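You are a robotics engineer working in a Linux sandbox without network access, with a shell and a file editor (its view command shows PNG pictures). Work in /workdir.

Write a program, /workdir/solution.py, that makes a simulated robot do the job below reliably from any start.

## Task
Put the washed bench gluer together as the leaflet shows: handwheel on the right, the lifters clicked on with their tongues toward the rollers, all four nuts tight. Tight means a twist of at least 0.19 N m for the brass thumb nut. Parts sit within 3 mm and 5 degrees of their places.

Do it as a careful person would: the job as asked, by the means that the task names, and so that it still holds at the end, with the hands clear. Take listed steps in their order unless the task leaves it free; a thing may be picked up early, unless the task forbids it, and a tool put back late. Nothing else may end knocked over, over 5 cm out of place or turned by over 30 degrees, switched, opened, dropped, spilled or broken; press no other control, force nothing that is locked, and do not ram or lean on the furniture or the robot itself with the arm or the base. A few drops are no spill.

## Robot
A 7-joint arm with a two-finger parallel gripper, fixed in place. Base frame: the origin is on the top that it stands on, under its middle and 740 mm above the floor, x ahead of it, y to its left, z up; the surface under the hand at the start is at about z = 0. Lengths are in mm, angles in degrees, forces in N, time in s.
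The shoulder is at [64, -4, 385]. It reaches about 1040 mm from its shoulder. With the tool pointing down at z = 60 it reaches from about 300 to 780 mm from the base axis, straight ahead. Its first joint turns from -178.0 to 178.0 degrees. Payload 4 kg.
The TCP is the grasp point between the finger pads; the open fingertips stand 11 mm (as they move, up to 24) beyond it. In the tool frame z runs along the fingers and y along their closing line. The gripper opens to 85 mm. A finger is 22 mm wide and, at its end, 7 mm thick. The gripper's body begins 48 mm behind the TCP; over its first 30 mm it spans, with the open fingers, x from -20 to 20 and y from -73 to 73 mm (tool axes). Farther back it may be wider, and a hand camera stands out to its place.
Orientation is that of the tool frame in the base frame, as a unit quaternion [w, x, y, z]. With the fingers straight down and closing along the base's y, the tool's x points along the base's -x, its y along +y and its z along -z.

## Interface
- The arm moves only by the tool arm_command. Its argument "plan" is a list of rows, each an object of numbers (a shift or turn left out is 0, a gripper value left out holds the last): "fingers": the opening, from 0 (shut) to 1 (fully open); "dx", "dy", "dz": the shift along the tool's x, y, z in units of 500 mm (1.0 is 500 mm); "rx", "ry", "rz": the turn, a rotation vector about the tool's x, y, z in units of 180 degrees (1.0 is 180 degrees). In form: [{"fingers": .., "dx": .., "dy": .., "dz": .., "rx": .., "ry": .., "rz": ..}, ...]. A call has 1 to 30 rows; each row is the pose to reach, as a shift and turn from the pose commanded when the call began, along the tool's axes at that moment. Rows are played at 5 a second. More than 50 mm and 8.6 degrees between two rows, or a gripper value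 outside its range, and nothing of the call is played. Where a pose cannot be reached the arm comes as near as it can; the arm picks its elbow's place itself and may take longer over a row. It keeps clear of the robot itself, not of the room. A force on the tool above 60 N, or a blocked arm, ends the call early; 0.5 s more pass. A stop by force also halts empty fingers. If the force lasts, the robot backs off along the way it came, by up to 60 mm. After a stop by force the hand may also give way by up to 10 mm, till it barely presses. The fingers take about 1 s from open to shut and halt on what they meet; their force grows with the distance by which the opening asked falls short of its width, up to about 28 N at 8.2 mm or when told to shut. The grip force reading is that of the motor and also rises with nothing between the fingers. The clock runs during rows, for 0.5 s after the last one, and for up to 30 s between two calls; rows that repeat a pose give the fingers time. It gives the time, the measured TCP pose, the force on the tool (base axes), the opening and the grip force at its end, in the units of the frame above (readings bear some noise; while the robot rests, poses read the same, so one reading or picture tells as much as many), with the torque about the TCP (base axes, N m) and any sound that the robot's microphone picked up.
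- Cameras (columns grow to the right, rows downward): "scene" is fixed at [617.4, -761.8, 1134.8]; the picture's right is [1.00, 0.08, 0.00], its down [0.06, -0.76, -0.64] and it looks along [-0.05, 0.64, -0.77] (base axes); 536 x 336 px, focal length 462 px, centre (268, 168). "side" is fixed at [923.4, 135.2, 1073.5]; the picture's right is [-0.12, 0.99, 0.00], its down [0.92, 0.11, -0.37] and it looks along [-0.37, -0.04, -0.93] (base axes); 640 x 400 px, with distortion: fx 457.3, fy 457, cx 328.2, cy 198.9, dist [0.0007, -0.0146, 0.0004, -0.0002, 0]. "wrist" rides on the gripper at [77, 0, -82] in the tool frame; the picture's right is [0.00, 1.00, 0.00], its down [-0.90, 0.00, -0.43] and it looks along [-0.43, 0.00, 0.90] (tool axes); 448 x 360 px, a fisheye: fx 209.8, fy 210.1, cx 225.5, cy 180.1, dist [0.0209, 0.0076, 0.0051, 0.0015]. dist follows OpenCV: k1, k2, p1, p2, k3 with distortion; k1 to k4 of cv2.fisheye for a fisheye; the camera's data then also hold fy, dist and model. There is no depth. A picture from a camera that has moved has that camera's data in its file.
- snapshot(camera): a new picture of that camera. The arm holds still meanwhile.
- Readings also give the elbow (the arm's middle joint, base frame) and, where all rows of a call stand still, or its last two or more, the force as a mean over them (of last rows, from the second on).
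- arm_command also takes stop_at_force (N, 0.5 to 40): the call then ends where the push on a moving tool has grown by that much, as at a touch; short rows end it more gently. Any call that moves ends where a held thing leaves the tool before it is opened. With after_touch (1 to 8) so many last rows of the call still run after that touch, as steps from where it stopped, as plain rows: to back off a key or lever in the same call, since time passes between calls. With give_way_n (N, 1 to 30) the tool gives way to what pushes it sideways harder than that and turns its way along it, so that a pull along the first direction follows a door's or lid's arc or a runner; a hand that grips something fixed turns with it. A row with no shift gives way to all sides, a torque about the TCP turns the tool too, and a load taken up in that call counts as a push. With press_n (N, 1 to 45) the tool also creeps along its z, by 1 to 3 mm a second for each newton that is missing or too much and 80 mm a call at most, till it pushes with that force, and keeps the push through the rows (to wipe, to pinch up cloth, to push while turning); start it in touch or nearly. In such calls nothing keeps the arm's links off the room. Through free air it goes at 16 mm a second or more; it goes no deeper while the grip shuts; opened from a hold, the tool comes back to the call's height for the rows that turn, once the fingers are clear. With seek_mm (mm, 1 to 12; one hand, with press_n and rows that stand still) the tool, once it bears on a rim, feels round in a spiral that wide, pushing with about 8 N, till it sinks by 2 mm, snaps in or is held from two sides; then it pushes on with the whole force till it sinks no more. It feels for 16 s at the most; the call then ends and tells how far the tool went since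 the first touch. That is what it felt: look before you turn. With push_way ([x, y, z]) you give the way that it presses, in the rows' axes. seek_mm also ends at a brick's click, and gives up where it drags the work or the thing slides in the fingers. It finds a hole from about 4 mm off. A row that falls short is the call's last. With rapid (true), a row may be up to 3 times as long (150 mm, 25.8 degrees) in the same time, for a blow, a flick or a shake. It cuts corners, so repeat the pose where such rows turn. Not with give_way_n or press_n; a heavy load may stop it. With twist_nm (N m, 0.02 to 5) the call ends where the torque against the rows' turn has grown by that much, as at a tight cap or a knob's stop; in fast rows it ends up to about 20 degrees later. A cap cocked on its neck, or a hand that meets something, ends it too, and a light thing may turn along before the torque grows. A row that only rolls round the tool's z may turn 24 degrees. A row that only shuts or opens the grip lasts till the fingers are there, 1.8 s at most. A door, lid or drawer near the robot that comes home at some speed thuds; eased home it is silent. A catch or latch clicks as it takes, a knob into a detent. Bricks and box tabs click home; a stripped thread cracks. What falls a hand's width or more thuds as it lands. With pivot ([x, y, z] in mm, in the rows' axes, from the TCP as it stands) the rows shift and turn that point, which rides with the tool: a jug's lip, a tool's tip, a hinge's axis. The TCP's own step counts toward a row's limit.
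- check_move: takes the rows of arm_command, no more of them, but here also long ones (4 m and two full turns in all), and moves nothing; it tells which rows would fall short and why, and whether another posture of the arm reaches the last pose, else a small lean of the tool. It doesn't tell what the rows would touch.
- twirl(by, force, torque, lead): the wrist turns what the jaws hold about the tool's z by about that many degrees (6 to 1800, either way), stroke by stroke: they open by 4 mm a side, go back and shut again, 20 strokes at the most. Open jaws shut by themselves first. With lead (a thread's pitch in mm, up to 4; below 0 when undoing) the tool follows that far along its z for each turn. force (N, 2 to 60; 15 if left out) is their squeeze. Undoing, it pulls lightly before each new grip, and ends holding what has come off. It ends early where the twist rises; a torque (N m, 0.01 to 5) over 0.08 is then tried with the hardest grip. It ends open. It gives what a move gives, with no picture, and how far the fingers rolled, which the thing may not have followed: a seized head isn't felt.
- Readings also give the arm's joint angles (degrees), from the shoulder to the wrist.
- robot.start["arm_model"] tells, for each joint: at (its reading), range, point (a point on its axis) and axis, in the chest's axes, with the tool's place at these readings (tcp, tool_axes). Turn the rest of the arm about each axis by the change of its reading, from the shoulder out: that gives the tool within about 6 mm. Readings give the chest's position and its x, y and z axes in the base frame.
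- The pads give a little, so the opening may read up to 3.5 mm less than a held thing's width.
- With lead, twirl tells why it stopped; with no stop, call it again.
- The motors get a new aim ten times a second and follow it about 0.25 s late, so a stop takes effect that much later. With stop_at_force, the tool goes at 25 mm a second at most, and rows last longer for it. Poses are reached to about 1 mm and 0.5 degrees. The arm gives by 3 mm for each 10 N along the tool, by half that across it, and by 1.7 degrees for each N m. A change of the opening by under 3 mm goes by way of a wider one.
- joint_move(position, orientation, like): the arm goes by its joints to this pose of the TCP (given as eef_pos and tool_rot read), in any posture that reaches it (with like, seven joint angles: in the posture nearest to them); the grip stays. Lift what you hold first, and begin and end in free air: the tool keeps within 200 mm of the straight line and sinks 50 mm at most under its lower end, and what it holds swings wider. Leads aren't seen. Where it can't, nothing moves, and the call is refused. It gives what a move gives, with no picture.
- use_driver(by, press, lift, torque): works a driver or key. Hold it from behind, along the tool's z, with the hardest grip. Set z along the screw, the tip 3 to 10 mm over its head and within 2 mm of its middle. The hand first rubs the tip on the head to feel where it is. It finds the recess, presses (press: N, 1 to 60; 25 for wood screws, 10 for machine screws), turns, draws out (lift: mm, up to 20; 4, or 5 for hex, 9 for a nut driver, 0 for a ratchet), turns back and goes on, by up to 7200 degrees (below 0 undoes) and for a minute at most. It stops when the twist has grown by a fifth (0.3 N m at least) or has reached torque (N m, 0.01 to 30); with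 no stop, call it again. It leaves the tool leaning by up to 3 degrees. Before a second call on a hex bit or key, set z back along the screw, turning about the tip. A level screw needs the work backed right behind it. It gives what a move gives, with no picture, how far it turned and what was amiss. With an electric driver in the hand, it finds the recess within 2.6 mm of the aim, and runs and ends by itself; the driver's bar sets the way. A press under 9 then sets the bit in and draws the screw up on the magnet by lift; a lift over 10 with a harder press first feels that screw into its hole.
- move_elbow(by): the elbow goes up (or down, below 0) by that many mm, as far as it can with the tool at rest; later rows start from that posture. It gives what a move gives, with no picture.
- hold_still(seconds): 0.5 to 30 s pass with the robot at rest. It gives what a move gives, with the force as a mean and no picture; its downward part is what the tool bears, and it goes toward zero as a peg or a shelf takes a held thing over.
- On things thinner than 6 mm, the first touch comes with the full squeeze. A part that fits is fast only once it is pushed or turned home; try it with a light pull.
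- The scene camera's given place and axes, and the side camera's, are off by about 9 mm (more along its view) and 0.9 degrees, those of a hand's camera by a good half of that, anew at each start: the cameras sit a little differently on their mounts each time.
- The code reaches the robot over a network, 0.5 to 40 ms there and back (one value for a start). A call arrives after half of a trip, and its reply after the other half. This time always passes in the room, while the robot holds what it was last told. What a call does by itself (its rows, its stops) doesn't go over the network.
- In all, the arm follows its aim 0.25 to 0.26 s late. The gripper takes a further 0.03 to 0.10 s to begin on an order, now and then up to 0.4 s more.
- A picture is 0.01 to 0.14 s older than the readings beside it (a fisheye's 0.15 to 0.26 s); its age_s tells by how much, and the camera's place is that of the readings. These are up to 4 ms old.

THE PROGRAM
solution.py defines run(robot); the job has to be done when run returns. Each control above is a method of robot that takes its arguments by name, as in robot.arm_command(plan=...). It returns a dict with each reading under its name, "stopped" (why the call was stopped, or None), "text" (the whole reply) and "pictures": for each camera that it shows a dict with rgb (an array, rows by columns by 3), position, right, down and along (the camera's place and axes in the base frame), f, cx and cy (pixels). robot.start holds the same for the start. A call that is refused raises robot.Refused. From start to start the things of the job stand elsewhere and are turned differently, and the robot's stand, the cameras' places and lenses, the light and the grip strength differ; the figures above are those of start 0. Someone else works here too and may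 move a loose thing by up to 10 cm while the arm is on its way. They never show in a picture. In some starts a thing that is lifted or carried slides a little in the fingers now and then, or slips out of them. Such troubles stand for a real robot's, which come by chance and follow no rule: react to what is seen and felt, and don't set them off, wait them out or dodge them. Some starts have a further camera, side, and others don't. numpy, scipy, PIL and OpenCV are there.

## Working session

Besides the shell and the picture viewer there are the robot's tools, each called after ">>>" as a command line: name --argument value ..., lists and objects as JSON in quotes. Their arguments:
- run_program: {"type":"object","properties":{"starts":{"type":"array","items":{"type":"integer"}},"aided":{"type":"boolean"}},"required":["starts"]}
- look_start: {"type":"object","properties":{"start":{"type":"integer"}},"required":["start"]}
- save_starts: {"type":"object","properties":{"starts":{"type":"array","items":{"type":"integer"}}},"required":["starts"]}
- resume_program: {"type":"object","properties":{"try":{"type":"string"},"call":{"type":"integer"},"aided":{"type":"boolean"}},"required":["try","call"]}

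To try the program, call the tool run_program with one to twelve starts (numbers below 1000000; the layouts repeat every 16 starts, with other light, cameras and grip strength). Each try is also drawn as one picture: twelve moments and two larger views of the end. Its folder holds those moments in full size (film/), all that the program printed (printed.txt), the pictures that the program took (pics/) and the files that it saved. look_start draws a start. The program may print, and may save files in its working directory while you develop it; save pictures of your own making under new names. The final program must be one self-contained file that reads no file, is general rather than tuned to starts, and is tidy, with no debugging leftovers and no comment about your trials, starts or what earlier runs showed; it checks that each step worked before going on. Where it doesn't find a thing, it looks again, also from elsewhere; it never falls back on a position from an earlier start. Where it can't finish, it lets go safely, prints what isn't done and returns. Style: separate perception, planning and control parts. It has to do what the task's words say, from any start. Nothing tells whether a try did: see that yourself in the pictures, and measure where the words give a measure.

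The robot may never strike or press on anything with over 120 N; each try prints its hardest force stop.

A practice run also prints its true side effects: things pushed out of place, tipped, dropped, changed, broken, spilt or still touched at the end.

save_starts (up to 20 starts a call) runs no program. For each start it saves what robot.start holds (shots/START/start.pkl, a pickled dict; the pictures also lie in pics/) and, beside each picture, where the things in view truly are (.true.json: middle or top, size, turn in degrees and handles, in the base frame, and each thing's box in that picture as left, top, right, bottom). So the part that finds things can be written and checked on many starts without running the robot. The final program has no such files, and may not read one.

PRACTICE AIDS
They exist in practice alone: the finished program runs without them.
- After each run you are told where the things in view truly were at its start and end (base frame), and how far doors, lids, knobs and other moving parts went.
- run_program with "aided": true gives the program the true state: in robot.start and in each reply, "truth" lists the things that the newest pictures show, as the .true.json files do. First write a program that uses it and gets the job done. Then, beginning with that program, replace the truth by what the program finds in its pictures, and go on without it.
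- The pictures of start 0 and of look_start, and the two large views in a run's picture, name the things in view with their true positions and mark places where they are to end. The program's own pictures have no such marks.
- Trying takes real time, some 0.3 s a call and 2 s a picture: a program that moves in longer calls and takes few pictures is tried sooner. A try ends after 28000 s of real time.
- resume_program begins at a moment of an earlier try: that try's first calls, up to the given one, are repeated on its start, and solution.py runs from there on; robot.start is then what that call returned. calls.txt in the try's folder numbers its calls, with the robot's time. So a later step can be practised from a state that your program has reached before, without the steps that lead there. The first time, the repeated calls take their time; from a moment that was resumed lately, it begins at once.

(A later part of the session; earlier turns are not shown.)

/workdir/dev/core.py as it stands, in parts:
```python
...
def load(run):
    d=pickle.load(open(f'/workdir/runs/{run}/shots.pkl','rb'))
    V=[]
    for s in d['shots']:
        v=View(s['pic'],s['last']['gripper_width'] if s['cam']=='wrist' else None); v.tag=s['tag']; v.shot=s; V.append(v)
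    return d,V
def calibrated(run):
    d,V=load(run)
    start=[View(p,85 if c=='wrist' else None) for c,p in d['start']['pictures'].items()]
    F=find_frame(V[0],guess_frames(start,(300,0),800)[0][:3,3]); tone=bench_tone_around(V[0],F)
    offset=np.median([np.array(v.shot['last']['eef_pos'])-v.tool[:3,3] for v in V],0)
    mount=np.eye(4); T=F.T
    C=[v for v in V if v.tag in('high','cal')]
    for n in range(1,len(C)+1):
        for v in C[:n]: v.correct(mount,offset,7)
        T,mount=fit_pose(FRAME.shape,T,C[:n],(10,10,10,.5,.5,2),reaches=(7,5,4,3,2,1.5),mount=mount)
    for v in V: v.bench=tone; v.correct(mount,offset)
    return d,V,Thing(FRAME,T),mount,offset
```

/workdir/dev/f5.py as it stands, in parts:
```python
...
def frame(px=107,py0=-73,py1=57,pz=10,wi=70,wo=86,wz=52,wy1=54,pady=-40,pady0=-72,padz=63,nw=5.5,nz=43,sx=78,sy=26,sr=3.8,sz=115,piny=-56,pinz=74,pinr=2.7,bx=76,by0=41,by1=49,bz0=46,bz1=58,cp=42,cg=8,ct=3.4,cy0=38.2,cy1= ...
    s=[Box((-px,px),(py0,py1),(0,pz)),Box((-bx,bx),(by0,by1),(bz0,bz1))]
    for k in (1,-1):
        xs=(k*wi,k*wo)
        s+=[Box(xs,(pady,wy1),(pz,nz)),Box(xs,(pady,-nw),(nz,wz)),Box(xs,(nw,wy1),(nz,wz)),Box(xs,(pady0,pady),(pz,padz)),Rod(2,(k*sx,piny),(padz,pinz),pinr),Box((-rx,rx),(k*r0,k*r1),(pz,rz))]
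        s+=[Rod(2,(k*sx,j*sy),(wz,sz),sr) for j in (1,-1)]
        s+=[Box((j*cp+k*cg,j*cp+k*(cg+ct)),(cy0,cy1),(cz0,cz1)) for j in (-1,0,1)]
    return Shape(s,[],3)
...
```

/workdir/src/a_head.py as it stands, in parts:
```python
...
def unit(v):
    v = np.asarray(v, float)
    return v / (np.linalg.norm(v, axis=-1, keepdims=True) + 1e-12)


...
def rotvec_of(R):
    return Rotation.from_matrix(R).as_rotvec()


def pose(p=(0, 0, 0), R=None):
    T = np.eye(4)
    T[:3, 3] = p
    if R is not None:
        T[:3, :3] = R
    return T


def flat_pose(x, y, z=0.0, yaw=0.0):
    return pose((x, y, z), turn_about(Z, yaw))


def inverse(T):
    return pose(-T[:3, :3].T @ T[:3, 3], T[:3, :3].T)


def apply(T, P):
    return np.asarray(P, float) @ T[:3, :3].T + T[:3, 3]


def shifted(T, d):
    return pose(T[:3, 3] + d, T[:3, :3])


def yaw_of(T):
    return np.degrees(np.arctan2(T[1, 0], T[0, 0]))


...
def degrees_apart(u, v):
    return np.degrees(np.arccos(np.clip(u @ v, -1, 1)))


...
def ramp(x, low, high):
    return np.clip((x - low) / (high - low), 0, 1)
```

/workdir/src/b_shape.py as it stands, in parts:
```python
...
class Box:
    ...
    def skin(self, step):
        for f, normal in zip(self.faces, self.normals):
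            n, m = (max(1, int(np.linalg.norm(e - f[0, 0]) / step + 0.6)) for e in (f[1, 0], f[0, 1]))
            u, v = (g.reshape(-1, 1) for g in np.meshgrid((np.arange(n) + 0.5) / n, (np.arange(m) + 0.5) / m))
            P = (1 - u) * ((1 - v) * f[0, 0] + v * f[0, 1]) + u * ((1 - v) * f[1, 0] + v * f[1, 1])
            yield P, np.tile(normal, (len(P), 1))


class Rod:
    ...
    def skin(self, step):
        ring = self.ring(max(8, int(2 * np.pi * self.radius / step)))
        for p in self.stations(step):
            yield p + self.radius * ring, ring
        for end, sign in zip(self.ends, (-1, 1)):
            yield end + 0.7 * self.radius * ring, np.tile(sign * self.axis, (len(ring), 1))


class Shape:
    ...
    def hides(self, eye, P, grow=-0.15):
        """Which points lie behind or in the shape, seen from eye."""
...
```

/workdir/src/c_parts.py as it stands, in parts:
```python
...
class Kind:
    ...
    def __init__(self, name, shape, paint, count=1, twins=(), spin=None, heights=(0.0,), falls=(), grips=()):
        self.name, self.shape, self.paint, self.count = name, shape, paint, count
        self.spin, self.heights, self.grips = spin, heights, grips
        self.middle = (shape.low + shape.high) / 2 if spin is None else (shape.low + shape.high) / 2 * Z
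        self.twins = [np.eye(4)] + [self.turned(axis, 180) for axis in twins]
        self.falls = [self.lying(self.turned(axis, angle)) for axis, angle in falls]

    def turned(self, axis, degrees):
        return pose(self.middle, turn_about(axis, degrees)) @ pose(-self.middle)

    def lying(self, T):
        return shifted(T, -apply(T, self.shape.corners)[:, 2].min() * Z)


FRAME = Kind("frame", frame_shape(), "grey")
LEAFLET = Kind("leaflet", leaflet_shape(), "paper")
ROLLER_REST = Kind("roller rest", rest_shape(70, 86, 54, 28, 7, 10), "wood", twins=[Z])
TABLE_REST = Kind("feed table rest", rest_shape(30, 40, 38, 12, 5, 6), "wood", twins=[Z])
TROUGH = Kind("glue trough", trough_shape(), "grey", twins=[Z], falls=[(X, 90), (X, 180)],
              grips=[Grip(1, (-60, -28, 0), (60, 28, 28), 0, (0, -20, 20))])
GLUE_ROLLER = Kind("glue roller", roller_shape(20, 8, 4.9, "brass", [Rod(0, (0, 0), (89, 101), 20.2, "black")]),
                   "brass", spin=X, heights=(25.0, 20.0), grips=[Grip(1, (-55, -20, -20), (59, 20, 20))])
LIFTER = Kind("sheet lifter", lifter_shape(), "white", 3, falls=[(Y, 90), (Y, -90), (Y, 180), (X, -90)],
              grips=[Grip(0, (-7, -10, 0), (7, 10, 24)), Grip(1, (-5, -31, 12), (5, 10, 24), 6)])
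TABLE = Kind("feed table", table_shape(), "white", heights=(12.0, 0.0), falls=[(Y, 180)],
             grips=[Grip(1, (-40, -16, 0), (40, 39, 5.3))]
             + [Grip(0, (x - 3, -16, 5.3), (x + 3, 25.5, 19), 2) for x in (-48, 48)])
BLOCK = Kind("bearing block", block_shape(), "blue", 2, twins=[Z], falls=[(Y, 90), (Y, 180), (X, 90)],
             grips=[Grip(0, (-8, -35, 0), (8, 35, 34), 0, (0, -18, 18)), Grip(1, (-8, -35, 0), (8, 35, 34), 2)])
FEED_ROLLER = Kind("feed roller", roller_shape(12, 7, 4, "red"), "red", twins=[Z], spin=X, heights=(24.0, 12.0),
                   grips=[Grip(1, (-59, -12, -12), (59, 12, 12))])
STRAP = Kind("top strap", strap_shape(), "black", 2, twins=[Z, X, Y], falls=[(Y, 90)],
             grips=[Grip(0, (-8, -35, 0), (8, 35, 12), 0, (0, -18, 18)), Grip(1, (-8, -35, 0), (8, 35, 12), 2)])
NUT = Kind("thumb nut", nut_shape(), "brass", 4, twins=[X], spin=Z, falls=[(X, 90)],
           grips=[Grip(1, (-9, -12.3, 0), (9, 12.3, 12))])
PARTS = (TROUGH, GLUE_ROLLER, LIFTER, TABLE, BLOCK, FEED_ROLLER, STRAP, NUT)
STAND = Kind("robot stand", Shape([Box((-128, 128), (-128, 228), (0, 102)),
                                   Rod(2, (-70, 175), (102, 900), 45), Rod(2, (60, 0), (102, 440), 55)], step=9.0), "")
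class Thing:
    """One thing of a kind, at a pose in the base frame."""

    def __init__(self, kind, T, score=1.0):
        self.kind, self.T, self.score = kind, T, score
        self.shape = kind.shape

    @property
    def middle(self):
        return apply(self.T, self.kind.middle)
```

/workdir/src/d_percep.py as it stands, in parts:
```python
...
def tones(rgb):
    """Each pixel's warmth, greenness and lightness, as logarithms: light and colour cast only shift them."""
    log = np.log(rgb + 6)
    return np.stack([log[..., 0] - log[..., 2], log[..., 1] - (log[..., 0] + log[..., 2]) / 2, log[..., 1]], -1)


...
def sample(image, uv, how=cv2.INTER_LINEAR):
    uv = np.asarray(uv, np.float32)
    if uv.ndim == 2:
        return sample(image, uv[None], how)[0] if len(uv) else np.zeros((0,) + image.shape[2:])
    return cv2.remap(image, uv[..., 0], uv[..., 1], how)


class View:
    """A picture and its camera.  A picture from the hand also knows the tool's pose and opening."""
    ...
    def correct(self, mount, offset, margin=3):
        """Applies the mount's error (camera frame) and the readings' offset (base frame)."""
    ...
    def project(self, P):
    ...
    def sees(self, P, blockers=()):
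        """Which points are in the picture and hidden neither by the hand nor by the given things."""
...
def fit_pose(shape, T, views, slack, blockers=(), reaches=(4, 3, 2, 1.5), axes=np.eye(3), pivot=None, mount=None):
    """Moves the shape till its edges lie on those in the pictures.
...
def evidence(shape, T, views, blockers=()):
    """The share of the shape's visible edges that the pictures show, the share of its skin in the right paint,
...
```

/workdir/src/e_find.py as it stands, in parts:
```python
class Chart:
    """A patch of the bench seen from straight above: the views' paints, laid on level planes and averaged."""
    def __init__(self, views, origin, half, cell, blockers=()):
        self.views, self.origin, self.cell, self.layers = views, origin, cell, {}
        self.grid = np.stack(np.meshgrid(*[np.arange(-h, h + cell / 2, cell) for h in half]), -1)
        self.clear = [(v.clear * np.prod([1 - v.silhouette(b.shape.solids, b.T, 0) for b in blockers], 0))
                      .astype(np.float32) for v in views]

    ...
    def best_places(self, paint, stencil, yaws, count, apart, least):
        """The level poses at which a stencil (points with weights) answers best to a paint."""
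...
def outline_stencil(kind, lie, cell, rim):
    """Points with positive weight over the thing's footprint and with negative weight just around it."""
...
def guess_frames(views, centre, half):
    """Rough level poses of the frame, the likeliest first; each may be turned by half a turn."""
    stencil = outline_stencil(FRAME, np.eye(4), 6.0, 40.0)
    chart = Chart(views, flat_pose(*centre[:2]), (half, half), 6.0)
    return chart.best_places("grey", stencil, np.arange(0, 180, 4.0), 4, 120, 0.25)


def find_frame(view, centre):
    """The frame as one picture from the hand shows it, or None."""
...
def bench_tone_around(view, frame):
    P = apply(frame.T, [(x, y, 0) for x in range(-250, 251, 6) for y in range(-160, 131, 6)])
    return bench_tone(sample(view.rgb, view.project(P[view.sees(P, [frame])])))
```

>>> run_program --starts '[6,9,11,12,13,14,15]' --aided true

```text
start 6: the program ran to its end; ended at 43 s after 41 calls; force stops 0; side effects: none; picture: runs/011_start6/film.png
truly, at the start (base frame, mm): glue trough middle [598.0, 403.0, 14.0], turned 126.0 degrees; brass glue roller middle [643.0, 288.0, 25.0], turned 89.0 degrees; rubber feed roller middle [647.0, 216.0, 24.0], turned 89.0 degrees; blue bearing block middle [-2.0, 386.0, 17.0], turned 135.0 degrees; black top strap middle [369.0, 201.0, 6.0], turned 105.0 degrees; blue bearing block middle [422.0, 489.0, 17.0], turned -93.0 degrees; black top strap middle [241.0, 500.0, 6.0], turned -112.0 degrees; feed table middle [140.0, 366.0, 10.0], turned -128.0 degrees; brass thumb nut middle [347.0, 481.0, 6.0], turned 149.0 degrees; brass thumb nut middle [184.0, 347.0, 6.0], turned -118.0 degrees; brass thumb nut middle [111.0, 394.0, 6.0], turned -39.0 degrees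; brass thumb nut middle [44.0, 493.0, 6.0], turned -150.0 degrees; white sheet lifter middle [487.0, 422.0, 12.0], turned 139.0 degrees; white sheet lifter middle [413.0, 427.0, 12.0], turned -138.0 degrees; white sheet lifter middle [260.0, 368.0, 12.0], turned -56.0 degrees; leaflet middle [463.0, 48.0, 133.0], turned 173.0 degrees
truly, at the end (base frame, mm): glue trough middle [598.0, 403.0, 14.0], turned 126.0 degrees; brass glue roller middle [643.0, 288.0, 25.0], turned 89.0 degrees; rubber feed roller middle [647.0, 216.0, 24.0], turned 89.0 degrees; blue bearing block middle [-2.0, 386.0, 17.0], turned 135.0 degrees; black top strap middle [369.0, 201.0, 6.0], turned 105.0 degrees; blue bearing block middle [422.0, 489.0, 17.0], turned -93.0 degrees; black top strap middle [241.0, 500.0, 6.0], turned -112.0 degrees; feed table middle [140.0, 366.0, 10.0], turned -128.0 degrees; brass thumb nut middle [347.0, 481.0, 6.0], turned 149.0 degrees; brass thumb nut middle [184.0, 347.0, 6.0], turned -118.0 degrees; brass thumb nut middle [111.0, 394.0, 6.0], turned -39.0 degrees; brass thumb nut middle [44.0, 493.0, 6.0], turned -150.0 degrees; white sheet lifter middle [487.0, 422.0, 12.0], turned 139.0 degrees; white sheet lifter middle [413.0, 427.0, 12.0], turned -138.0 degrees; white sheet lifter middle [260.0, 368.0, 12.0], turned -56.0 degrees; feed table rest middle [160.0, 225.0, 6.0], turned -180.0 degrees
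frame [420.79 304.68 -11.01] 179.34674891746704 0.7994811706750014 leaflet [470.68  39.77 -10.86] 171.98463776724614 0.5507779264641405 real 48.85023236274719 41

start 9: the program ran to its end; ended at 46 s after 43 calls; force stops 0; side effects: none; picture: runs/011_start9/film.png
truly, at the start (base frame, mm): glue trough middle [629.0, 456.0, 14.0], turned -29.0 degrees; brass glue roller middle [665.0, 309.0, 25.0], turned 122.0 degrees; rubber feed roller middle [708.0, 251.0, 24.0], turned 122.0 degrees; blue bearing block middle [-2.0, 497.0, 17.0], turned -94.0 degrees; black top strap middle [284.0, 169.0, 6.0], turned -173.0 degrees; blue bearing block middle [152.0, 526.0, 17.0], turned -139.0 degrees; black top strap middle [287.0, 516.0, 6.0], turned -151.0 degrees; feed table middle [5.0, 364.0, 10.0], turned 9.0 degrees; brass thumb nut middle [264.0, 293.0, 6.0], turned -127.0 degrees; brass thumb nut middle [204.0, 317.0, 6.0], turned -137.0 degrees; brass thumb nut middle [241.0, 441.0, 6.0], turned 152.0 degrees; brass thumb nut middle [-24.0, 454.0, 6.0], turned 35.0 degrees; white sheet lifter middle [457.0, 497.0, 12.0], turned 32.0 degrees; white sheet lifter middle [469.0, 432.0, 12.0], turned -103.0 degrees; white sheet lifter middle [381.0, 437.0, 12.0], turned 19.0 degrees; feed table rest middle [160.0, 225.0, 6.0], turned -180.0 degrees
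truly, at the end (base frame, mm): glue trough middle [629.0, 456.0, 14.0], turned -29.0 degrees; brass glue roller middle [665.0, 309.0, 25.0], turned 122.0 degrees; rubber feed roller middle [708.0, 251.0, 24.0], turned 122.0 degrees; blue bearing block middle [-2.0, 497.0, 17.0], turned -94.0 degrees; black top strap middle [284.0, 169.0, 6.0], turned -173.0 degrees; blue bearing block middle [152.0, 526.0, 17.0], turned -139.0 degrees; black top strap middle [287.0, 516.0, 6.0], turned -151.0 degrees; feed table middle [5.0, 364.0, 10.0], turned 9.0 degrees; brass thumb nut middle [264.0, 293.0, 6.0], turned -127.0 degrees; brass thumb nut middle [204.0, 317.0, 6.0], turned -137.0 degrees; brass thumb nut middle [241.0, 441.0, 6.0], turned 152.0 degrees; brass thumb nut middle [-24.0, 454.0, 6.0], turned 35.0 degrees; white sheet lifter middle [457.0, 497.0, 12.0], turned 32.0 degrees; white sheet lifter middle [469.0, 432.0, 12.0], turned -103.0 degrees; white sheet lifter middle [381.0, 437.0, 12.0], turned 19.0 degrees; feed table rest middle [160.0, 225.0, 6.0], turned -180.0 degrees
frame [412.1  317.21   5.01] -179.81472959154868 0.7739869336669001 leaflet [544.82  63.9    4.48] 177.6609711058414 0.8185597636721913 real 48.741528034210205 43

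start 11: the program ran to its end; ended at 48 s after 40 calls; force stops 0; side effects: none; picture: runs/011_start11/film.png
truly, at the start (base frame, mm): glue trough middle [633.0, 419.0, 14.0], turned -144.0 degrees; brass glue roller middle [710.0, 239.0, 25.0], turned 72.0 degrees; rubber feed roller middle [694.0, 168.0, 24.0], turned 72.0 degrees; blue bearing block middle [338.0, 465.0, 17.0], turned -79.0 degrees; black top strap middle [210.0, 310.0, 6.0], turned 168.0 degrees; blue bearing block middle [475.0, 151.0, 17.0], turned -89.0 degrees; black top strap middle [12.0, 439.0, 6.0], turned 152.0 degrees; feed table middle [59.0, 292.0, 10.0], turned 173.0 degrees; brass thumb nut middle [269.0, 242.0, 6.0], turned 82.0 degrees; brass thumb nut middle [219.0, 412.0, 6.0], turned 167.0 degrees; brass thumb nut middle [160.0, 440.0, 6.0], turned -53.0 degrees; brass thumb nut middle [78.0, 460.0, 6.0], turned 104.0 degrees; white sheet lifter middle [501.0, 388.0, 12.0], turned 125.0 degrees; white sheet lifter middle [323.0, 382.0, 12.0], turned -157.0 degrees; white sheet lifter middle [386.0, 343.0, 12.0], turned 1.0 degrees; feed table rest middle [160.0, 175.0, 6.0], turned -180.0 degrees
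truly, at the end (base frame, mm): glue trough middle [633.0, 419.0, 14.0], turned -144.0 degrees; brass glue roller middle [710.0, 239.0, 25.0], turned 72.0 degrees; rubber feed roller middle [694.0, 168.0, 24.0], turned 72.0 degrees; blue bearing block middle [338.0, 465.0, 17.0], turned -79.0 degrees; black top strap middle [210.0, 310.0, 6.0], turned 168.0 degrees; blue bearing block middle [475.0, 151.0, 17.0], turned -89.0 degrees; black top strap middle [12.0, 439.0, 6.0], turned 152.0 degrees; feed table middle [59.0, 292.0, 10.0], turned 173.0 degrees; brass thumb nut middle [269.0, 242.0, 6.0], turned 82.0 degrees; brass thumb nut middle [219.0, 412.0, 6.0], turned 167.0 degrees; brass thumb nut middle [160.0, 440.0, 6.0], turned -53.0 degrees; brass thumb nut middle [78.0, 460.0, 6.0], turned 104.0 degrees; white sheet lifter middle [501.0, 388.0, 12.0], turned 125.0 degrees; white sheet lifter middle [323.0, 382.0, 12.0], turned -157.0 degrees; white sheet lifter middle [386.0, 343.0, 12.0], turned 1.0 degrees; feed table rest middle [160.0, 175.0, 6.0], turned -180.0 degrees
frame [419.   256.05 -11.32] -179.90243989778213 0.769461373326959 leaflet [390.99 -45.99 -15.01] -174.53026873712997 0.8645207276852891 real 46.595919609069824 40

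start 12: the program ran to its end; ended at 47 s after 44 calls; force stops 0; side effects: none; picture: runs/011_start12/film.png
truly, at the start (base frame, mm): glue trough middle [651.0, 467.0, 14.0], turned -176.0 degrees; brass glue roller middle [719.0, 360.0, 25.0], turned 70.0 degrees; rubber feed roller middle [700.0, 290.0, 24.0], turned 70.0 degrees; blue bearing block middle [244.0, 298.0, 17.0], turned 101.0 degrees; black top strap middle [253.0, 254.0, 6.0], turned 81.0 degrees; blue bearing block middle [201.0, 377.0, 17.0], turned -172.0 degrees; black top strap middle [209.0, 464.0, 6.0], turned 161.0 degrees; feed table middle [70.0, 418.0, 21.0], turned -50.0 degrees; brass thumb nut middle [315.0, 426.0, 6.0], turned -52.0 degrees; brass thumb nut middle [288.0, 515.0, 6.0], turned -70.0 degrees; brass thumb nut middle [141.0, 448.0, 6.0], turned -166.0 degrees; white sheet lifter middle [473.0, 435.0, 12.0], turned 30.0 degrees; white sheet lifter middle [500.0, 504.0, 12.0], turned 53.0 degrees; white sheet lifter middle [377.0, 461.0, 12.0], turned -56.0 degrees; leaflet middle [534.0, 99.0, 133.0], turned -172.0 degrees
truly, at the end (base frame, mm): glue trough middle [651.0, 467.0, 14.0], turned -176.0 degrees; brass glue roller middle [719.0, 360.0, 25.0], turned 70.0 degrees; rubber feed roller middle [700.0, 290.0, 24.0], turned 70.0 degrees; blue bearing block middle [244.0, 298.0, 17.0], turned 101.0 degrees; black top strap middle [253.0, 254.0, 6.0], turned 81.0 degrees; blue bearing block middle [201.0, 377.0, 17.0], turned -172.0 degrees; black top strap middle [209.0, 464.0, 6.0], turned 161.0 degrees; feed table middle [70.0, 418.0, 21.0], turned -50.0 degrees; brass thumb nut middle [315.0, 426.0, 6.0], turned -52.0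 degrees; brass thumb nut middle [288.0, 515.0, 6.0], turned -70.0 degrees; brass thumb nut middle [141.0, 448.0, 6.0], turned -166.0 degrees; white sheet lifter middle [473.0, 435.0, 12.0], turned 30.0 degrees; white sheet lifter middle [500.0, 504.0, 12.0], turned 53.0 degrees; white sheet lifter middle [377.0, 461.0, 12.0], turned -56.0 degrees; feed table rest middle [160.0, 225.0, 6.0], turned -180.0 degrees; leaflet middle [534.0, 99.0, 133.0], turned -172.0 degrees
frame [418.1  307.25   1.94] 179.76674271660852 0.7297577482151151 leaflet [540.99  94.42   2.46] -173.40970061363453 0.5805260133334321 real 48.23484945297241 44

start 13: the program ran to its end; ended at 48 s after 46 calls; force stops 0; side effects: none; picture: runs/011_start13/film.png
truly, at the start (base frame, mm): glue trough middle [619.0, 486.0, 14.0], turned 15.0 degrees; brass glue roller middle [705.0, 314.0, 25.0], turned 94.0 degrees; rubber feed roller middle [715.0, 243.0, 24.0], turned 94.0 degrees; blue bearing block middle [514.0, 207.0, 17.0], turned -36.0 degrees; black top strap middle [123.0, 487.0, 6.0], turned 72.0 degrees; blue bearing block middle [-26.0, 484.0, 17.0], turned 143.0 degrees; black top strap middle [115.0, 359.0, 6.0], turned 65.0 degrees; feed table middle [94.0, 325.0, 18.0], turned 9.0 degrees; brass thumb nut middle [239.0, 285.0, 6.0], turned -20.0 degrees; brass thumb nut middle [232.0, 357.0, 6.0], turned 74.0 degrees; brass thumb nut middle [191.0, 425.0, 6.0], turned 152.0 degrees; brass thumb nut middle [-4.0, 396.0, 6.0], turned -43.0 degrees; white sheet lifter middle [472.0, 492.0, 12.0], turned -108.0 degrees; white sheet lifter middle [484.0, 430.0, 12.0], turned -147.0 degrees; white sheet lifter middle [337.0, 453.0, 12.0], turned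 -80.0 degrees; feed table rest middle [160.0, 225.0, 6.0], turned -180.0 degrees
truly, at the end (base frame, mm): glue trough middle [619.0, 486.0, 14.0], turned 15.0 degrees; brass glue roller middle [705.0, 314.0, 25.0], turned 94.0 degrees; rubber feed roller middle [715.0, 243.0, 24.0], turned 94.0 degrees; blue bearing block middle [514.0, 207.0, 17.0], turned -36.0 degrees; black top strap middle [123.0, 487.0, 6.0], turned 72.0 degrees; blue bearing block middle [-26.0, 484.0, 17.0], turned 143.0 degrees; black top strap middle [115.0, 359.0, 6.0], turned 65.0 degrees; feed table middle [94.0, 325.0, 18.0], turned 9.0 degrees; brass thumb nut middle [239.0, 285.0, 6.0], turned -20.0 degrees; brass thumb nut middle [232.0, 357.0, 6.0], turned 74.0 degrees; brass thumb nut middle [191.0, 425.0, 6.0], turned 152.0 degrees; brass thumb nut middle [-4.0, 396.0, 6.0], turned -43.0 degrees; white sheet lifter middle [472.0, 492.0, 12.0], turned -108.0 degrees; white sheet lifter middle [484.0, 430.0, 12.0], turned -147.0 degrees; white sheet lifter middle [337.0, 453.0, 12.0], turned -80.0 degrees; feed table rest middle [160.0, 225.0, 6.0], turned -180.0 degrees
frame [403.64 302.4    3.64] 179.86961262583193 0.7663558812210127 leaflet [466.68  31.1    4.75] -175.2812223699984 0.667506924015955 real 48.63576149940491 46

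start 14: the program ran to its end; ended at 47 s after 41 calls; force stops 0; side effects: none; picture: runs/011_start14/film.png
truly, at the start (base frame, mm): glue trough middle [499.0, -739.0, 14.0], turned 80.0 degrees; brass glue roller middle [291.0, -685.0, 25.0], turned 21.0 degrees; rubber feed roller middle [226.0, -717.0, 24.0], turned 21.0 degrees; blue bearing block middle [409.0, -73.0, 17.0], turned -139.0 degrees; black top strap middle [302.0, 35.0, 6.0], turned 154.0 degrees; blue bearing block middle [383.0, -266.0, 17.0], turned -94.0 degrees; black top strap middle [444.0, 53.0, 6.0], turned -29.0 degrees; feed table middle [263.0, -155.0, 22.0], turned 72.0 degrees; brass thumb nut middle [353.0, -189.0, 6.0], turned -110.0 degrees; brass thumb nut middle [486.0, -291.0, 6.0], turned -159.0 degrees; brass thumb nut middle [412.0, -208.0, 6.0], turned 143.0 degrees; brass thumb nut middle [507.0, -181.0, 6.0], turned 16.0 degrees; white sheet lifter middle [397.0, -615.0, 12.0], turned -145.0 degrees; white sheet lifter middle [465.0, -459.0, 12.0], turned -115.0 degrees; white sheet lifter middle [516.0, -377.0, 12.0], turned 130.0 degrees; feed table rest middle [264.0, -155.0, 6.0], turned 72.0 degrees
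truly, at the end (base frame, mm): glue trough middle [499.0, -739.0, 14.0], turned 80.0 degrees; brass glue roller middle [291.0, -685.0, 25.0], turned 21.0 degrees; rubber feed roller middle [226.0, -717.0, 24.0], turned 21.0 degrees; blue bearing block middle [409.0, -73.0, 17.0], turned -139.0 degrees; black top strap middle [302.0, 35.0, 6.0], turned 154.0 degrees; blue bearing block middle [383.0, -266.0, 17.0], turned -94.0 degrees; black top strap middle [444.0, 53.0, 6.0], turned -29.0 degrees; feed table middle [263.0, -155.0, 22.0], turned 72.0 degrees; brass thumb nut middle [353.0, -189.0, 6.0], turned -110.0 degrees; brass thumb nut middle [486.0, -291.0, 6.0], turned -159.0 degrees; brass thumb nut middle [412.0, -208.0, 6.0], turned 143.0 degrees; brass thumb nut middle [507.0, -181.0, 6.0], turned 16.0 degrees; white sheet lifter middle [397.0, -615.0, 12.0], turned -145.0 degrees; white sheet lifter middle [465.0, -459.0, 12.0], turned -115.0 degrees; white sheet lifter middle [516.0, -377.0, 12.0], turned 130.0 degrees; feed table rest middle [264.0, -155.0, 6.0], turned 72.0 degrees
frame [ 310.98 -417.18   -6.26] 89.7941283704123 0.8462627812937743 leaflet [  16.56 -422.94   -5.17] 92.2183640104932 0.6078784410251986 real 50.000327348709106 41

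start 15: the program ran to its end; ended at 50 s after 44 calls; force stops 0; side effects: none; picture: runs/011_start15/film.png
truly, at the start (base frame, mm): glue trough middle [277.0, -230.0, 14.0], turned -155.0 degrees; brass glue roller middle [250.0, -76.0, 25.0], turned -43.0 degrees; rubber feed roller middle [193.0, -31.0, 24.0], turned -43.0 degrees; blue bearing block middle [786.0, 404.0, 17.0], turned 177.0 degrees; black top strap middle [675.0, 353.0, 6.0], turned -113.0 degrees; blue bearing block middle [429.0, -15.0, 17.0], turned 154.0 degrees; black top strap middle [506.0, 267.0, 6.0], turned 27.0 degrees; feed table middle [641.0, 154.0, 22.0], turned -43.0 degrees; brass thumb nut middle [619.0, 138.0, 6.0], turned 45.0 degrees; brass thumb nut middle [636.0, 256.0, 6.0], turned 141.0 degrees; brass thumb nut middle [728.0, 232.0, 6.0], turned -122.0 degrees; white sheet lifter middle [456.0, -104.0, 12.0], turned 34.0 degrees; white sheet lifter middle [587.0, 29.0, 12.0], turned 1.0 degrees; white sheet lifter middle [539.0, 78.0, 12.0], turned 122.0 degrees
truly, at the end (base frame, mm): glue trough middle [277.0, -230.0, 14.0], turned -155.0 degrees; brass glue roller middle [250.0, -76.0, 25.0], turned -43.0 degrees; rubber feed roller middle [193.0, -31.0, 24.0], turned -43.0 degrees; blue bearing block middle [786.0, 404.0, 17.0], turned 177.0 degrees; black top strap middle [675.0, 353.0, 6.0], turned -113.0 degrees; blue bearing block middle [429.0, -15.0, 17.0], turned 154.0 degrees; black top strap middle [506.0, 267.0, 6.0], turned 27.0 degrees; feed table middle [641.0, 154.0, 22.0], turned -43.0 degrees; brass thumb nut middle [619.0, 138.0, 6.0], turned 45.0 degrees; brass thumb nut middle [670.0, 151.0, 6.0], turned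 1.0 degrees; brass thumb nut middle [636.0, 256.0, 6.0], turned 141.0 degrees; brass thumb nut middle [728.0, 232.0, 6.0], turned -122.0 degrees; white sheet lifter middle [456.0, -104.0, 12.0], turned 34.0 degrees; white sheet lifter middle [587.0, 29.0, 12.0], turned 1.0 degrees; white sheet lifter middle [539.0, 78.0, 12.0], turned 122.0 degrees; feed table rest middle [541.0, 364.0, 6.0], turned 45.0 degrees
frame [419.52 122.    -6.91] 45.34358207292751 0.8840090950719794 leaflet [259.7  351.68  -4.93] 56.88034670313706 0.6586108014027177 real 49.33424115180969 44
```

```bash
cd /workdir/dev; python - <<'EOF'
s=open('core.py').read()
i=s.index('def calibrated')
s=s[:i]+'''RUNS={s:f'010_start{s}' for s in (0,1,2,3,4,5,7)}; RUNS.update({s:f'011_start{s}' for s in (6,9,11,12,13,14,15)})
def calibrated(run):
    d,V=load(run); cache=f'/workdir/runs/{run}/cal.pkl'
    if os.path.exists(cache): T,mount,offset,tone=pickle.load(open(cache,'rb'))
    else:
        start=[View(p,85 if c=='wrist' else None) for c,p in d['start']['pictures'].items()]
        F=find_frame(V[0],guess_frames(start,(300,0),800)[0][:3,3]); tone=bench_tone_around(V[0],F)
        offset=np.median([np.array(v.shot['last']['eef_pos'])-v.tool[:3,3] for v in V],0)
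        mount=np.eye(4); T=F.T
        C=[v for v in V if v.tag in('high','cal')]
        for n in range(1,len(C)+1):
            for v in C[:n]: v.correct(mount,offset,7)
            T=flat_pose(*T[:2,3],0,yaw_of(T))
            T,mount=fit_pose(FRAME.shape,T,C[:n],(10,10,.05,.01,.01,2),reaches=(8,6,4,3,2,1.5),mount=mount)
        pickle.dump((T,mount,offset,tone),open(cache,'wb'))
    for v in V: v.bench=tone; v.correct(mount,offset)
    return d,V,Thing(FRAME,T),mount,offset
def all_truth(d):
    seen={}
    for tr in [d['start'].get('truth')]+[s['truth'] for s in d['shots']]:
        for t in tr or []: seen[(t['name'],tuple(np.round(np.array(t['centre'])/8)))]=t
    out=[]
    for t in seen.values():
        if not any(o['name']==t['name'] and np.linalg.norm(np.subtract(o['centre'],t['centre']))<6 for o in out): out.append(t)
    return out
KINDS={'glue trough':TROUGH,'brass glue roller':GLUE_ROLLER,'rubber feed roller':FEED_ROLLER,'blue bearing block':BLOCK,'black top strap':STRAP,'feed table':TABLE,'brass thumb nut':NUT,'white sheet lifter':LIFTER,'roller rest':ROLLER_REST,'feed table rest':TABLE_REST,'leaflet':LEAFLET}
def true_thing(t):
    k=KINDS[t['name']]; yaw=t['yaw']+(90 if k.spin is X else 0)
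    return Thing(k,flat_pose(*t['centre'],yaw)@pose(-k.middle))
'''
open('core.py','w').write(s)
EOF
cat > t4.py <<'EOF'
from core import *
stats={}; ims=[]
for s,run in RUNS.items():
    d,V,F,mount,offset=calibrated(run)
    TT=all_truth(d); print(s,F.T[:3,3],round(yaw_of(F.T),2),len(TT),[t['name'] for t in TT if t['name'] not in KINDS],[(t['name'],t['tilt']) for t in TT if t['tilt'] not in (0,90)])
    things=[true_thing(t) for t in TT if t['name'] in KINDS]
    for th in things+[F]:
        others=[o for o in things+[F] if o is not th]
        for v in V[2:]:
            if np.linalg.norm(v.eye-th.middle)>420: continue
            sh=th.shape; eye=apply(inverse(th.T),v.eye)
            i=np.flatnonzero((unit(eye-sh.skin)*sh.skin_normals).sum(1)>.4)
            if len(i)>150: i=i[::len(i)//150]
            i=i[~sh.hides(eye,sh.skin[i])]; i=i[sh.paint[i]==th.kind.paint]; i=i[v.sees(apply(th.T,sh.skin[i]),others)]
            if len(i)<10: continue
            c=sample(v.rgb,v.project(apply(th.T,sh.skin[i]))); stats.setdefault(th.kind.name,[]).append(np.r_[np.median(tones(c)-v.bench,0),np.median(c,0)])
    for v in V[2:]:
        P=apply(F.T,[(x,y,0) for x in range(-300,301,25) for y in range(-160,130,25)]); P=P[v.sees(P,things+[F])]
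        c=sample(v.rgb,v.project(P)); stats.setdefault('bench',[]).extend(np.c_[tones(c)-v.bench,c])
import matplotlib
pickle.dump(stats,open('stats.pkl','wb'))
EOF
sed -i '/import matplotlib/d' t4.py; python t4.py; python - <<'EOF'
from core import *
st=pickle.load(open('stats.pkl','rb'))
for k,a in st.items():
    a=np.array(a); print(f'{k:16s}',len(a),*[np.percentile(a[:,i],[1,5,50,95,99]) for i in range(3)])
EOF
```

```text
0 [491.58 194.4    0.02] 44.78 18 [] []
1 [365.13 309.91   0.  ] 179.91 18 [] [('feed table', 8)]
2 [414.53 310.16   0.03] -179.98 18 [] []
3 [ 442.65 -144.8     0.01] 135.03 18 [] []
4 [491.52 194.36   0.  ] 44.58 18 [] []
5 [491.51 194.69  -0.01] 44.82 18 [] []
7 [491.17 195.11  -0.04] 45.28 18 [] []
6 [415.3  311.23   0.05] -178.97 18 [] []
9 [407.27 314.59   0.01] -179.39 18 [] []
11 [414.92 260.48  -0.02] -179.79 18 [] []
12 [415.06 309.82  -0.01] 179.91 19 ['red gift drawer', 'cream gift drawer'] [('feed table', 8)]
13 [409.59 312.04  -0.  ] -177.37 18 [] [('feed table', 7)]
14 [ 310.63 -415.06    0.03] 90.39 18 [] []
15 [421.04 123.26  -0.01] 44.86 19 ['black groove ring'] []
glue trough      68 [-0.4  -0.36 -0.29 -0.2  -0.04] [-0.04 -0.02 -0.01 -0.    0.  ] [-0.6  -0.43  0.08  0.6   0.67]
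glue roller      80 [0.25 0.5  0.7  0.77 0.81] [0.05 0.16 0.24 0.26 0.26] [-0.67 -0.61 -0.32 -0.01  0.11]
feed roller      66 [0.14 0.45 0.56 0.59 0.6 ] [-0.31 -0.31 -0.3  -0.26 -0.03] [-1.08 -0.97 -0.53 -0.25 -0.08]
bearing block    156 [-1.05 -0.99 -0.84 -0.64 -0.57] [-0.05 -0.05 -0.03 -0.01 -0.  ] [-1.38 -1.26 -0.69  0.19  0.33]
top strap        139 [-0.42 -0.41 -0.29 -0.04 -0.  ] [-0.05 -0.05 -0.04 -0.01 -0.  ] [-1.87 -1.44 -0.88 -0.2   0.1 ]
feed table       72 [-0.39 -0.37 -0.31 -0.23 -0.21] [-0.05 -0.02 -0.01 -0.01  0.  ] [-0.05  0.02  0.38  0.69  0.79]
thumb nut        255 [-0.34 -0.25  0.51  0.66  0.75] [-0.02 -0.    0.21  0.25  0.27] [-0.98 -0.69 -0.12  0.62  0.75]
sheet lifter     270 [-0.37 -0.34 -0.21 -0.06 -0.03] [-0.03 -0.02 -0.    0.01  0.01] [-0.43 -0.27  0.4   0.69  0.8 ]
leaflet          61 [-0.35 -0.29 -0.25 -0.21 -0.2 ] [-0.02 -0.01 -0.    0.    0.  ] [-0.38 -0.11  0.29  0.61  0.67]
roller rest      81 [0.08 0.09 0.19 0.29 0.33] [0.01 0.02 0.04 0.05 0.06] [-0.79 -0.71 -0.13  0.43  0.48]
feed table rest  72 [0.01 0.05 0.19 0.27 0.3 ] [0.01 0.02 0.04 0.05 0.06] [-0.92 -0.62 -0.07  0.38  0.58]
frame            122 [-0.42 -0.41 -0.39 -0.36 -0.33] [-0.02 -0.02 -0.01 -0.01 -0.01] [-0.87 -0.78 -0.17  0.22  0.37]
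bench            15440 [-0.26 -0.07  0.    0.06  0.24] [-0.03 -0.01  0.    0.01  0.03] [-1.3  -0.85 -0.03  0.27  0.36]
```

```bash
cd /workdir/dev; grep -h "look cal" ../runs/011_start13/log.txt ../runs/011_start6/log.txt | cut -c1-80; cat > t5.py <<'EOF'
from core import *
for s,run in RUNS.items():
    d,V,F,mount,offset=calibrated(run)
    C=[v for v in V if evidence(FRAME.shape,F.T,[v])[2]>.5]
    T=F.T
    for k in range(2): T,mount=fit_pose(FRAME.shape,T,C,(10,10,.05,.01,.01,3),reaches=(4,3,2,2,1.5,1.5),mount=mount)
    res=[]
    for v in C:
        T1=fit_pose(FRAME.shape,T,[v],(3,3,.01,.01,.01,1),reaches=(2,1.5,1.5)); res.append(np.r_[(T1-T)[:2,3],(yaw_of(T1)-yaw_of(T)+180)%360-180])
    print(s,len(C),T[:3,3],round(yaw_of(T),2),'mount',mount[:3,3],np.degrees(rotvec_of(mount[:3,:3])),'res',np.std(res,0),np.abs(res).max(0))
EOF
python t5.py
```

```text
look cal 0 err 0.9 coords [45.  0. -0. 72.] elbow off 25.0 [ 51.  38.  10. 101. 
look cal 0 err 1.3 coords [24. 18. -3. -7.] elbow off 59.0 [ 38.  40.  21. 107. 
look cal 0 err 1.0 coords [ 36.   2. -25. -70.] elbow off 24.0 [  44.   31.   11
look cal 0 err 0.7 coords [ 58. -18.  -3. -16.] elbow off 62.0 [  46.   40.  -17
look cal 0 err 0.5 coords [ 43.  -1. -12.  47.] elbow off 3.0 [ 44.  35.   2. 11
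look cal 0 err 0.8 coords [ 37.   1. -12. -47.] elbow off 59.0 [ 52.  36.  22. 1
look cal 0 err 0.5 coords [ 35.   2. -25. -95.] elbow off 36.0 [ 28.  35.  -9. 1
look cal 0 err 0.7 coords [ 39.  -0.  12. -24.] elbow off 52.0 [ 32.  54. -15.  
0 9 [491.6  194.23   0.08] 45.05 mount [-3.16 -1.07  0.96] [-0.15  0.09 -0.28] res [0.47 0.49 0.06] [0.91 1.31 0.1 ]
1 8 [365.04 309.84   0.04] -179.96 mount [ 2.99 -3.62  2.27] [0.41 0.45 0.29] res [0.15 0.14 0.08] [0.36 0.27 0.21]
2 9 [414.49 310.06   0.11] -179.89 mount [-0.93 -3.19 -0.76] [0.09 0.45 0.08] res [0.67 0.61 0.14] [2.03 1.72 0.4 ]
3 9 [ 442.64 -144.75    0.  ] 135.13 mount [-0.2  -2.24  0.21] [ 0.47 -0.14 -0.05] res [0.32 0.34 0.12] [0.5  0.52 0.23]
4 9 [491.67 194.46   0.  ] 45.12 mount [-5.19  2.15 -7.32] [-0.35 -0.17 -0.46] res [0.4  0.28 0.08] [0.78 0.62 0.21]
5 9 [491.43 194.7   -0.03] 44.92 mount [-3.05  3.38 -8.08] [-0.22  0.15 -0.2 ] res [0.29 0.27 0.17] [0.8  0.58 0.45]
7 11 [491.05 194.93  -0.1 ] 45.02 mount [ 4.67 -5.96  6.8 ] [0.07 0.22 0.23] res [0.41 0.58 0.12] [0.98 1.13 0.26]
6 9 [415.1  310.93   0.2 ] -179.73 mount [  1.05   1.77 -13.16] [ 0.7   0.38 -0.51] res [0.73 0.98 0.18] [1.3  1.54 0.29]
9 9 [407.39 314.03  -0.02] -178.82 mount [-3.87 -3.29  4.3 ] [-0.31  0.04 -1.25] res [1.01 0.73 0.1 ] [2.52 1.34 0.15]
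11 9 [414.93 260.29  -0.01] 179.91 mount [ -0.07  -0.98 -13.35] [-0.06 -0.14  0.1 ] res [1.1  0.56 0.07] [3.27 1.22 0.14]
12 9 [414.97 309.85  -0.01] -179.87 mount [ 1.21 -1.8   0.62] [ 0.15  0.19 -0.29] res [0.42 0.27 0.06] [1.06 0.75 0.12]
13 7 [414.52 310.42   0.  ] -179.27 mount [2.97 2.98 7.29] [-0.39  0.94 -0.5 ] res [0.97 0.21 0.06] [2.35 0.33 0.09]
14 8 [ 310.35 -415.06    0.08] 90.33 mount [-1.79  1.8  -6.7 ] [ 0.04  0.53 -0.26] res [0.67 0.6  0.07] [1.67 1.24 0.11]
15 6 [421.01 123.27  -0.01] 45.08 mount [ 2.01  0.17 -8.18] [-0.22  0.08  0.22] res [0.26 0.18 0.11] [0.39 0.24 0.19]
```

```bash
cd /workdir; cat >> src/e_find.py <<'EOF'


def best_views(views, point, blockers, count):
    """The views that show a point largest, from directions that differ."""
    merit = {v: v.focus[0] / np.linalg.norm(v.eye - point) * unit(v.eye - point)[2]
             for v in views if v.sees(point[None], blockers)[0]}
    chosen = []
    while merit and len(chosen) < count:
        chosen.append(max(merit, key=merit.get))
        seen_from = unit(chosen[-1].eye - point)
        merit = {v: m * (0.6 + 0.4 * ramp(degrees_apart(unit(v.eye - point), seen_from), 0, 30))
                 for v, m in merit.items() if v is not chosen[-1]}
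    return chosen


def judge(kind, T, views, blockers):
    """How well the pictures bear out a thing at T, from 0 to 1."""
    edges, paint, shown = evidence(kind.shape, T, views, blockers)
    return edges * ramp(paint, 0.05, 0.55) * ramp(shown, 0.1, 0.35)


def fit_thing(kind, T, views, blockers, loose=False):
    """The thing near T that fits the views best; it keeps its height and lean unless loose."""
    slack = (6, 6, 6, 6, 6, 8) if loose else (6, 6, 0.3, 0.2, 0.2, 8)
    T = fit_pose(kind.shape, T, views, slack, blockers, (4, 3, 2.5, 2, 1.5, 1.5), pivot=kind.middle)
    return Thing(kind, T, judge(kind, T, views, blockers), views)


@functools.lru_cache(maxsize=None)
def stencil_for(kind, lie, cell):
    return outline_stencil(kind, kind.lies[lie], cell, 7.0)


def candidates(kind, chart, blockers, lies):
    """Things of a kind that the chart and its views may show, in the given ways of lying."""
    length = np.ptp(kind.shape.corners[:, :2], axis=0).max()
    for lie in lies:
        round_ = kind.spin is Z and lie == 0
        yaws = [0.0] if round_ else np.linspace(0, 180, int(np.clip(length / 5, 12, 30)), endpoint=False)
        stencil = stencil_for(kind, lie, chart.cell)
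        for place in chart.best_places(kind.paint, stencil, yaws, kind.count + 3, 0.5 * length, 0.15):
            views = best_views(chart.views, apply(place, 10 * Z), blockers, 3)
            turns = (0,) if lie == 0 and kind.turns_alike else (0, 180)
            tries = [fit_thing(kind, place @ flat_pose(0, 0, z - kind.heights[0], yaw) @ kind.lies[lie], views, blockers)
                     for yaw in turns for z in kind.heights]
            best = max(tries, key=lambda t: t.score)
            if 0.15 < best.score < 0.7 and len(views) > 1:
                freed = max((fit_thing(kind, t.T, views, blockers, True) for t in tries), key=lambda t: t.score)
                best = freed if freed.score > best.score + 0.08 else best
            yield best
EOF
python - <<'EOF'
p='src/c_parts.py'; s=open(p).read()
s=s.replace('''        self.falls = [self.lying(self.turned(axis, angle)) for axis, angle in falls]
''','''        self.turns_alike = spin is Z or any(axis is Z for axis in twins)
        self.lies = [pose((*-self.middle[:2], heights[0]))] + [self.lying(self.turned(*fall)) for fall in falls]
''')
s=s.replace('''        return shifted(T, -apply(T, self.shape.corners)[:, 2].min() * Z)''','''        """T, shifted so that the thing rests on the bench with its middle over the origin."""
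        return shifted(T, (*-self.middle[:2], -apply(T, self.shape.corners)[:, 2].min()))''')
s=s.replace('''    def __init__(self, kind, T, score=1.0):
        self.kind, self.T, self.score = kind, T, score
''','''    def __init__(self, kind, T, score=1.0, views=()):
        self.kind, self.T, self.score, self.views = kind, T, score, list(views)
''')
s=s.replace('''    """One thing of a kind, at a pose in the base frame."""''','''    """One thing of a kind, at a pose in the base frame, with the views that show it there."""''')
open(p,'w').write(s)
EOF
cd dev; cat > t6.py <<'EOF'
from core import *
res=[]
for s in map(int,sys.argv[1:]):
    d,V,F,mount,offset=calibrated(RUNS[s]); t0=time.time()
    TT=[true_thing(t) for t in all_truth(d) if t['name'] in KINDS]
    blockers=[F,Thing(STAND,np.eye(4))]+[t for t in TT if t.kind is LEAFLET]
    chart=Chart(V,F.T@pose((0,-30,0)),(620,330),2.5,blockers)
    line=[]
    for kind in (ROLLER_REST,TABLE_REST)+PARTS:
        t1=time.time(); C=list(candidates(kind,chart,blockers,[0])); good=[];bad=[]
        for t in [t for t in TT if t.kind is kind]:
            m=[c for c in C if np.linalg.norm(c.middle-t.middle)<10]
            if not m: good.append('MISS'); continue
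            c=max(m,key=lambda c:c.score); C=[o for o in C if o not in m]
            a=(yaw_of(c.T)-yaw_of(t.T)+180)%360-180
            if kind.turns_alike or kind is GLUE_ROLLER: a=(a+90)%180-90
            if kind is NUT: a=0
            e=np.linalg.norm(c.middle-t.middle)
            good.append(f'{c.score:.2f}'+(f'(e{e:.0f} a{a:.0f})' if e>2.5 or abs(a)>3 else ''))
        line.append(f"{kind.name.split()[-1]}: {' '.join(good)} /{max([c.score for c in C]+[0]):.2f}")
    print(s,' | '.join(line),round(time.time()-t0,1),flush=True)
EOF
(python t6.py 0 1 2 3 4 5 7 > /tmp/a.txt 2>&1 & python t6.py 6 9 11 12 13 14 15 > /tmp/b.txt 2>&1; wait); cat /tmp/a.txt /tmp/b.txt
```

```text
Traceback (most recent call last):
  File "/workdir/dev/t6.py", line 10, in <module>
    t1=time.time(); C=list(candidates(kind,chart,blockers,[0])); good=[];bad=[]
                      ~~~~^^^^^^^^^^^^^^^^^^^^^^^^^^^^^^^^^^^^^
  File "/workdir/src/e_find.py", line 142, in candidates
    stencil = stencil_for(kind, lie, chart.cell)
  File "/workdir/src/e_find.py", line 133, in stencil_for
    return outline_stencil(kind, kind.lies[lie], cell, 7.0)
  File "/workdir/src/e_find.py", line 48, in outline_stencil
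    painted = Shape([s for s in kind.shape.solids if s.paint == kind.paint], step=50.0)
  File "/workdir/src/b_shape.py", line 94, in __init__
    P, T = (np.vstack(a) for a in zip(*[e for s in solids for e in s.edges(step)]))
    ^^^^
ValueError: not enough values to unpack (expected 2, got 0)
Traceback (most recent call last):
  File "/workdir/dev/t6.py", line 10, in <module>
    t1=time.time(); C=list(candidates(kind,chart,blockers,[0])); good=[];bad=[]
                      ~~~~^^^^^^^^^^^^^^^^^^^^^^^^^^^^^^^^^^^^^
  File "/workdir/src/e_find.py", line 142, in candidates
    stencil = stencil_for(kind, lie, chart.cell)
  File "/workdir/src/e_find.py", line 133, in stencil_for
    return outline_stencil(kind, kind.lies[lie], cell, 7.0)
  File "/workdir/src/e_find.py", line 48, in outline_stencil
    painted = Shape([s for s in kind.shape.solids if s.paint == kind.paint], step=50.0)
  File "/workdir/src/b_shape.py", line 94, in __init__
    P, T = (np.vstack(a) for a in zip(*[e for s in solids for e in s.edges(step)]))
    ^^^^
ValueError: not enough values to unpack (expected 2, got 0)
```

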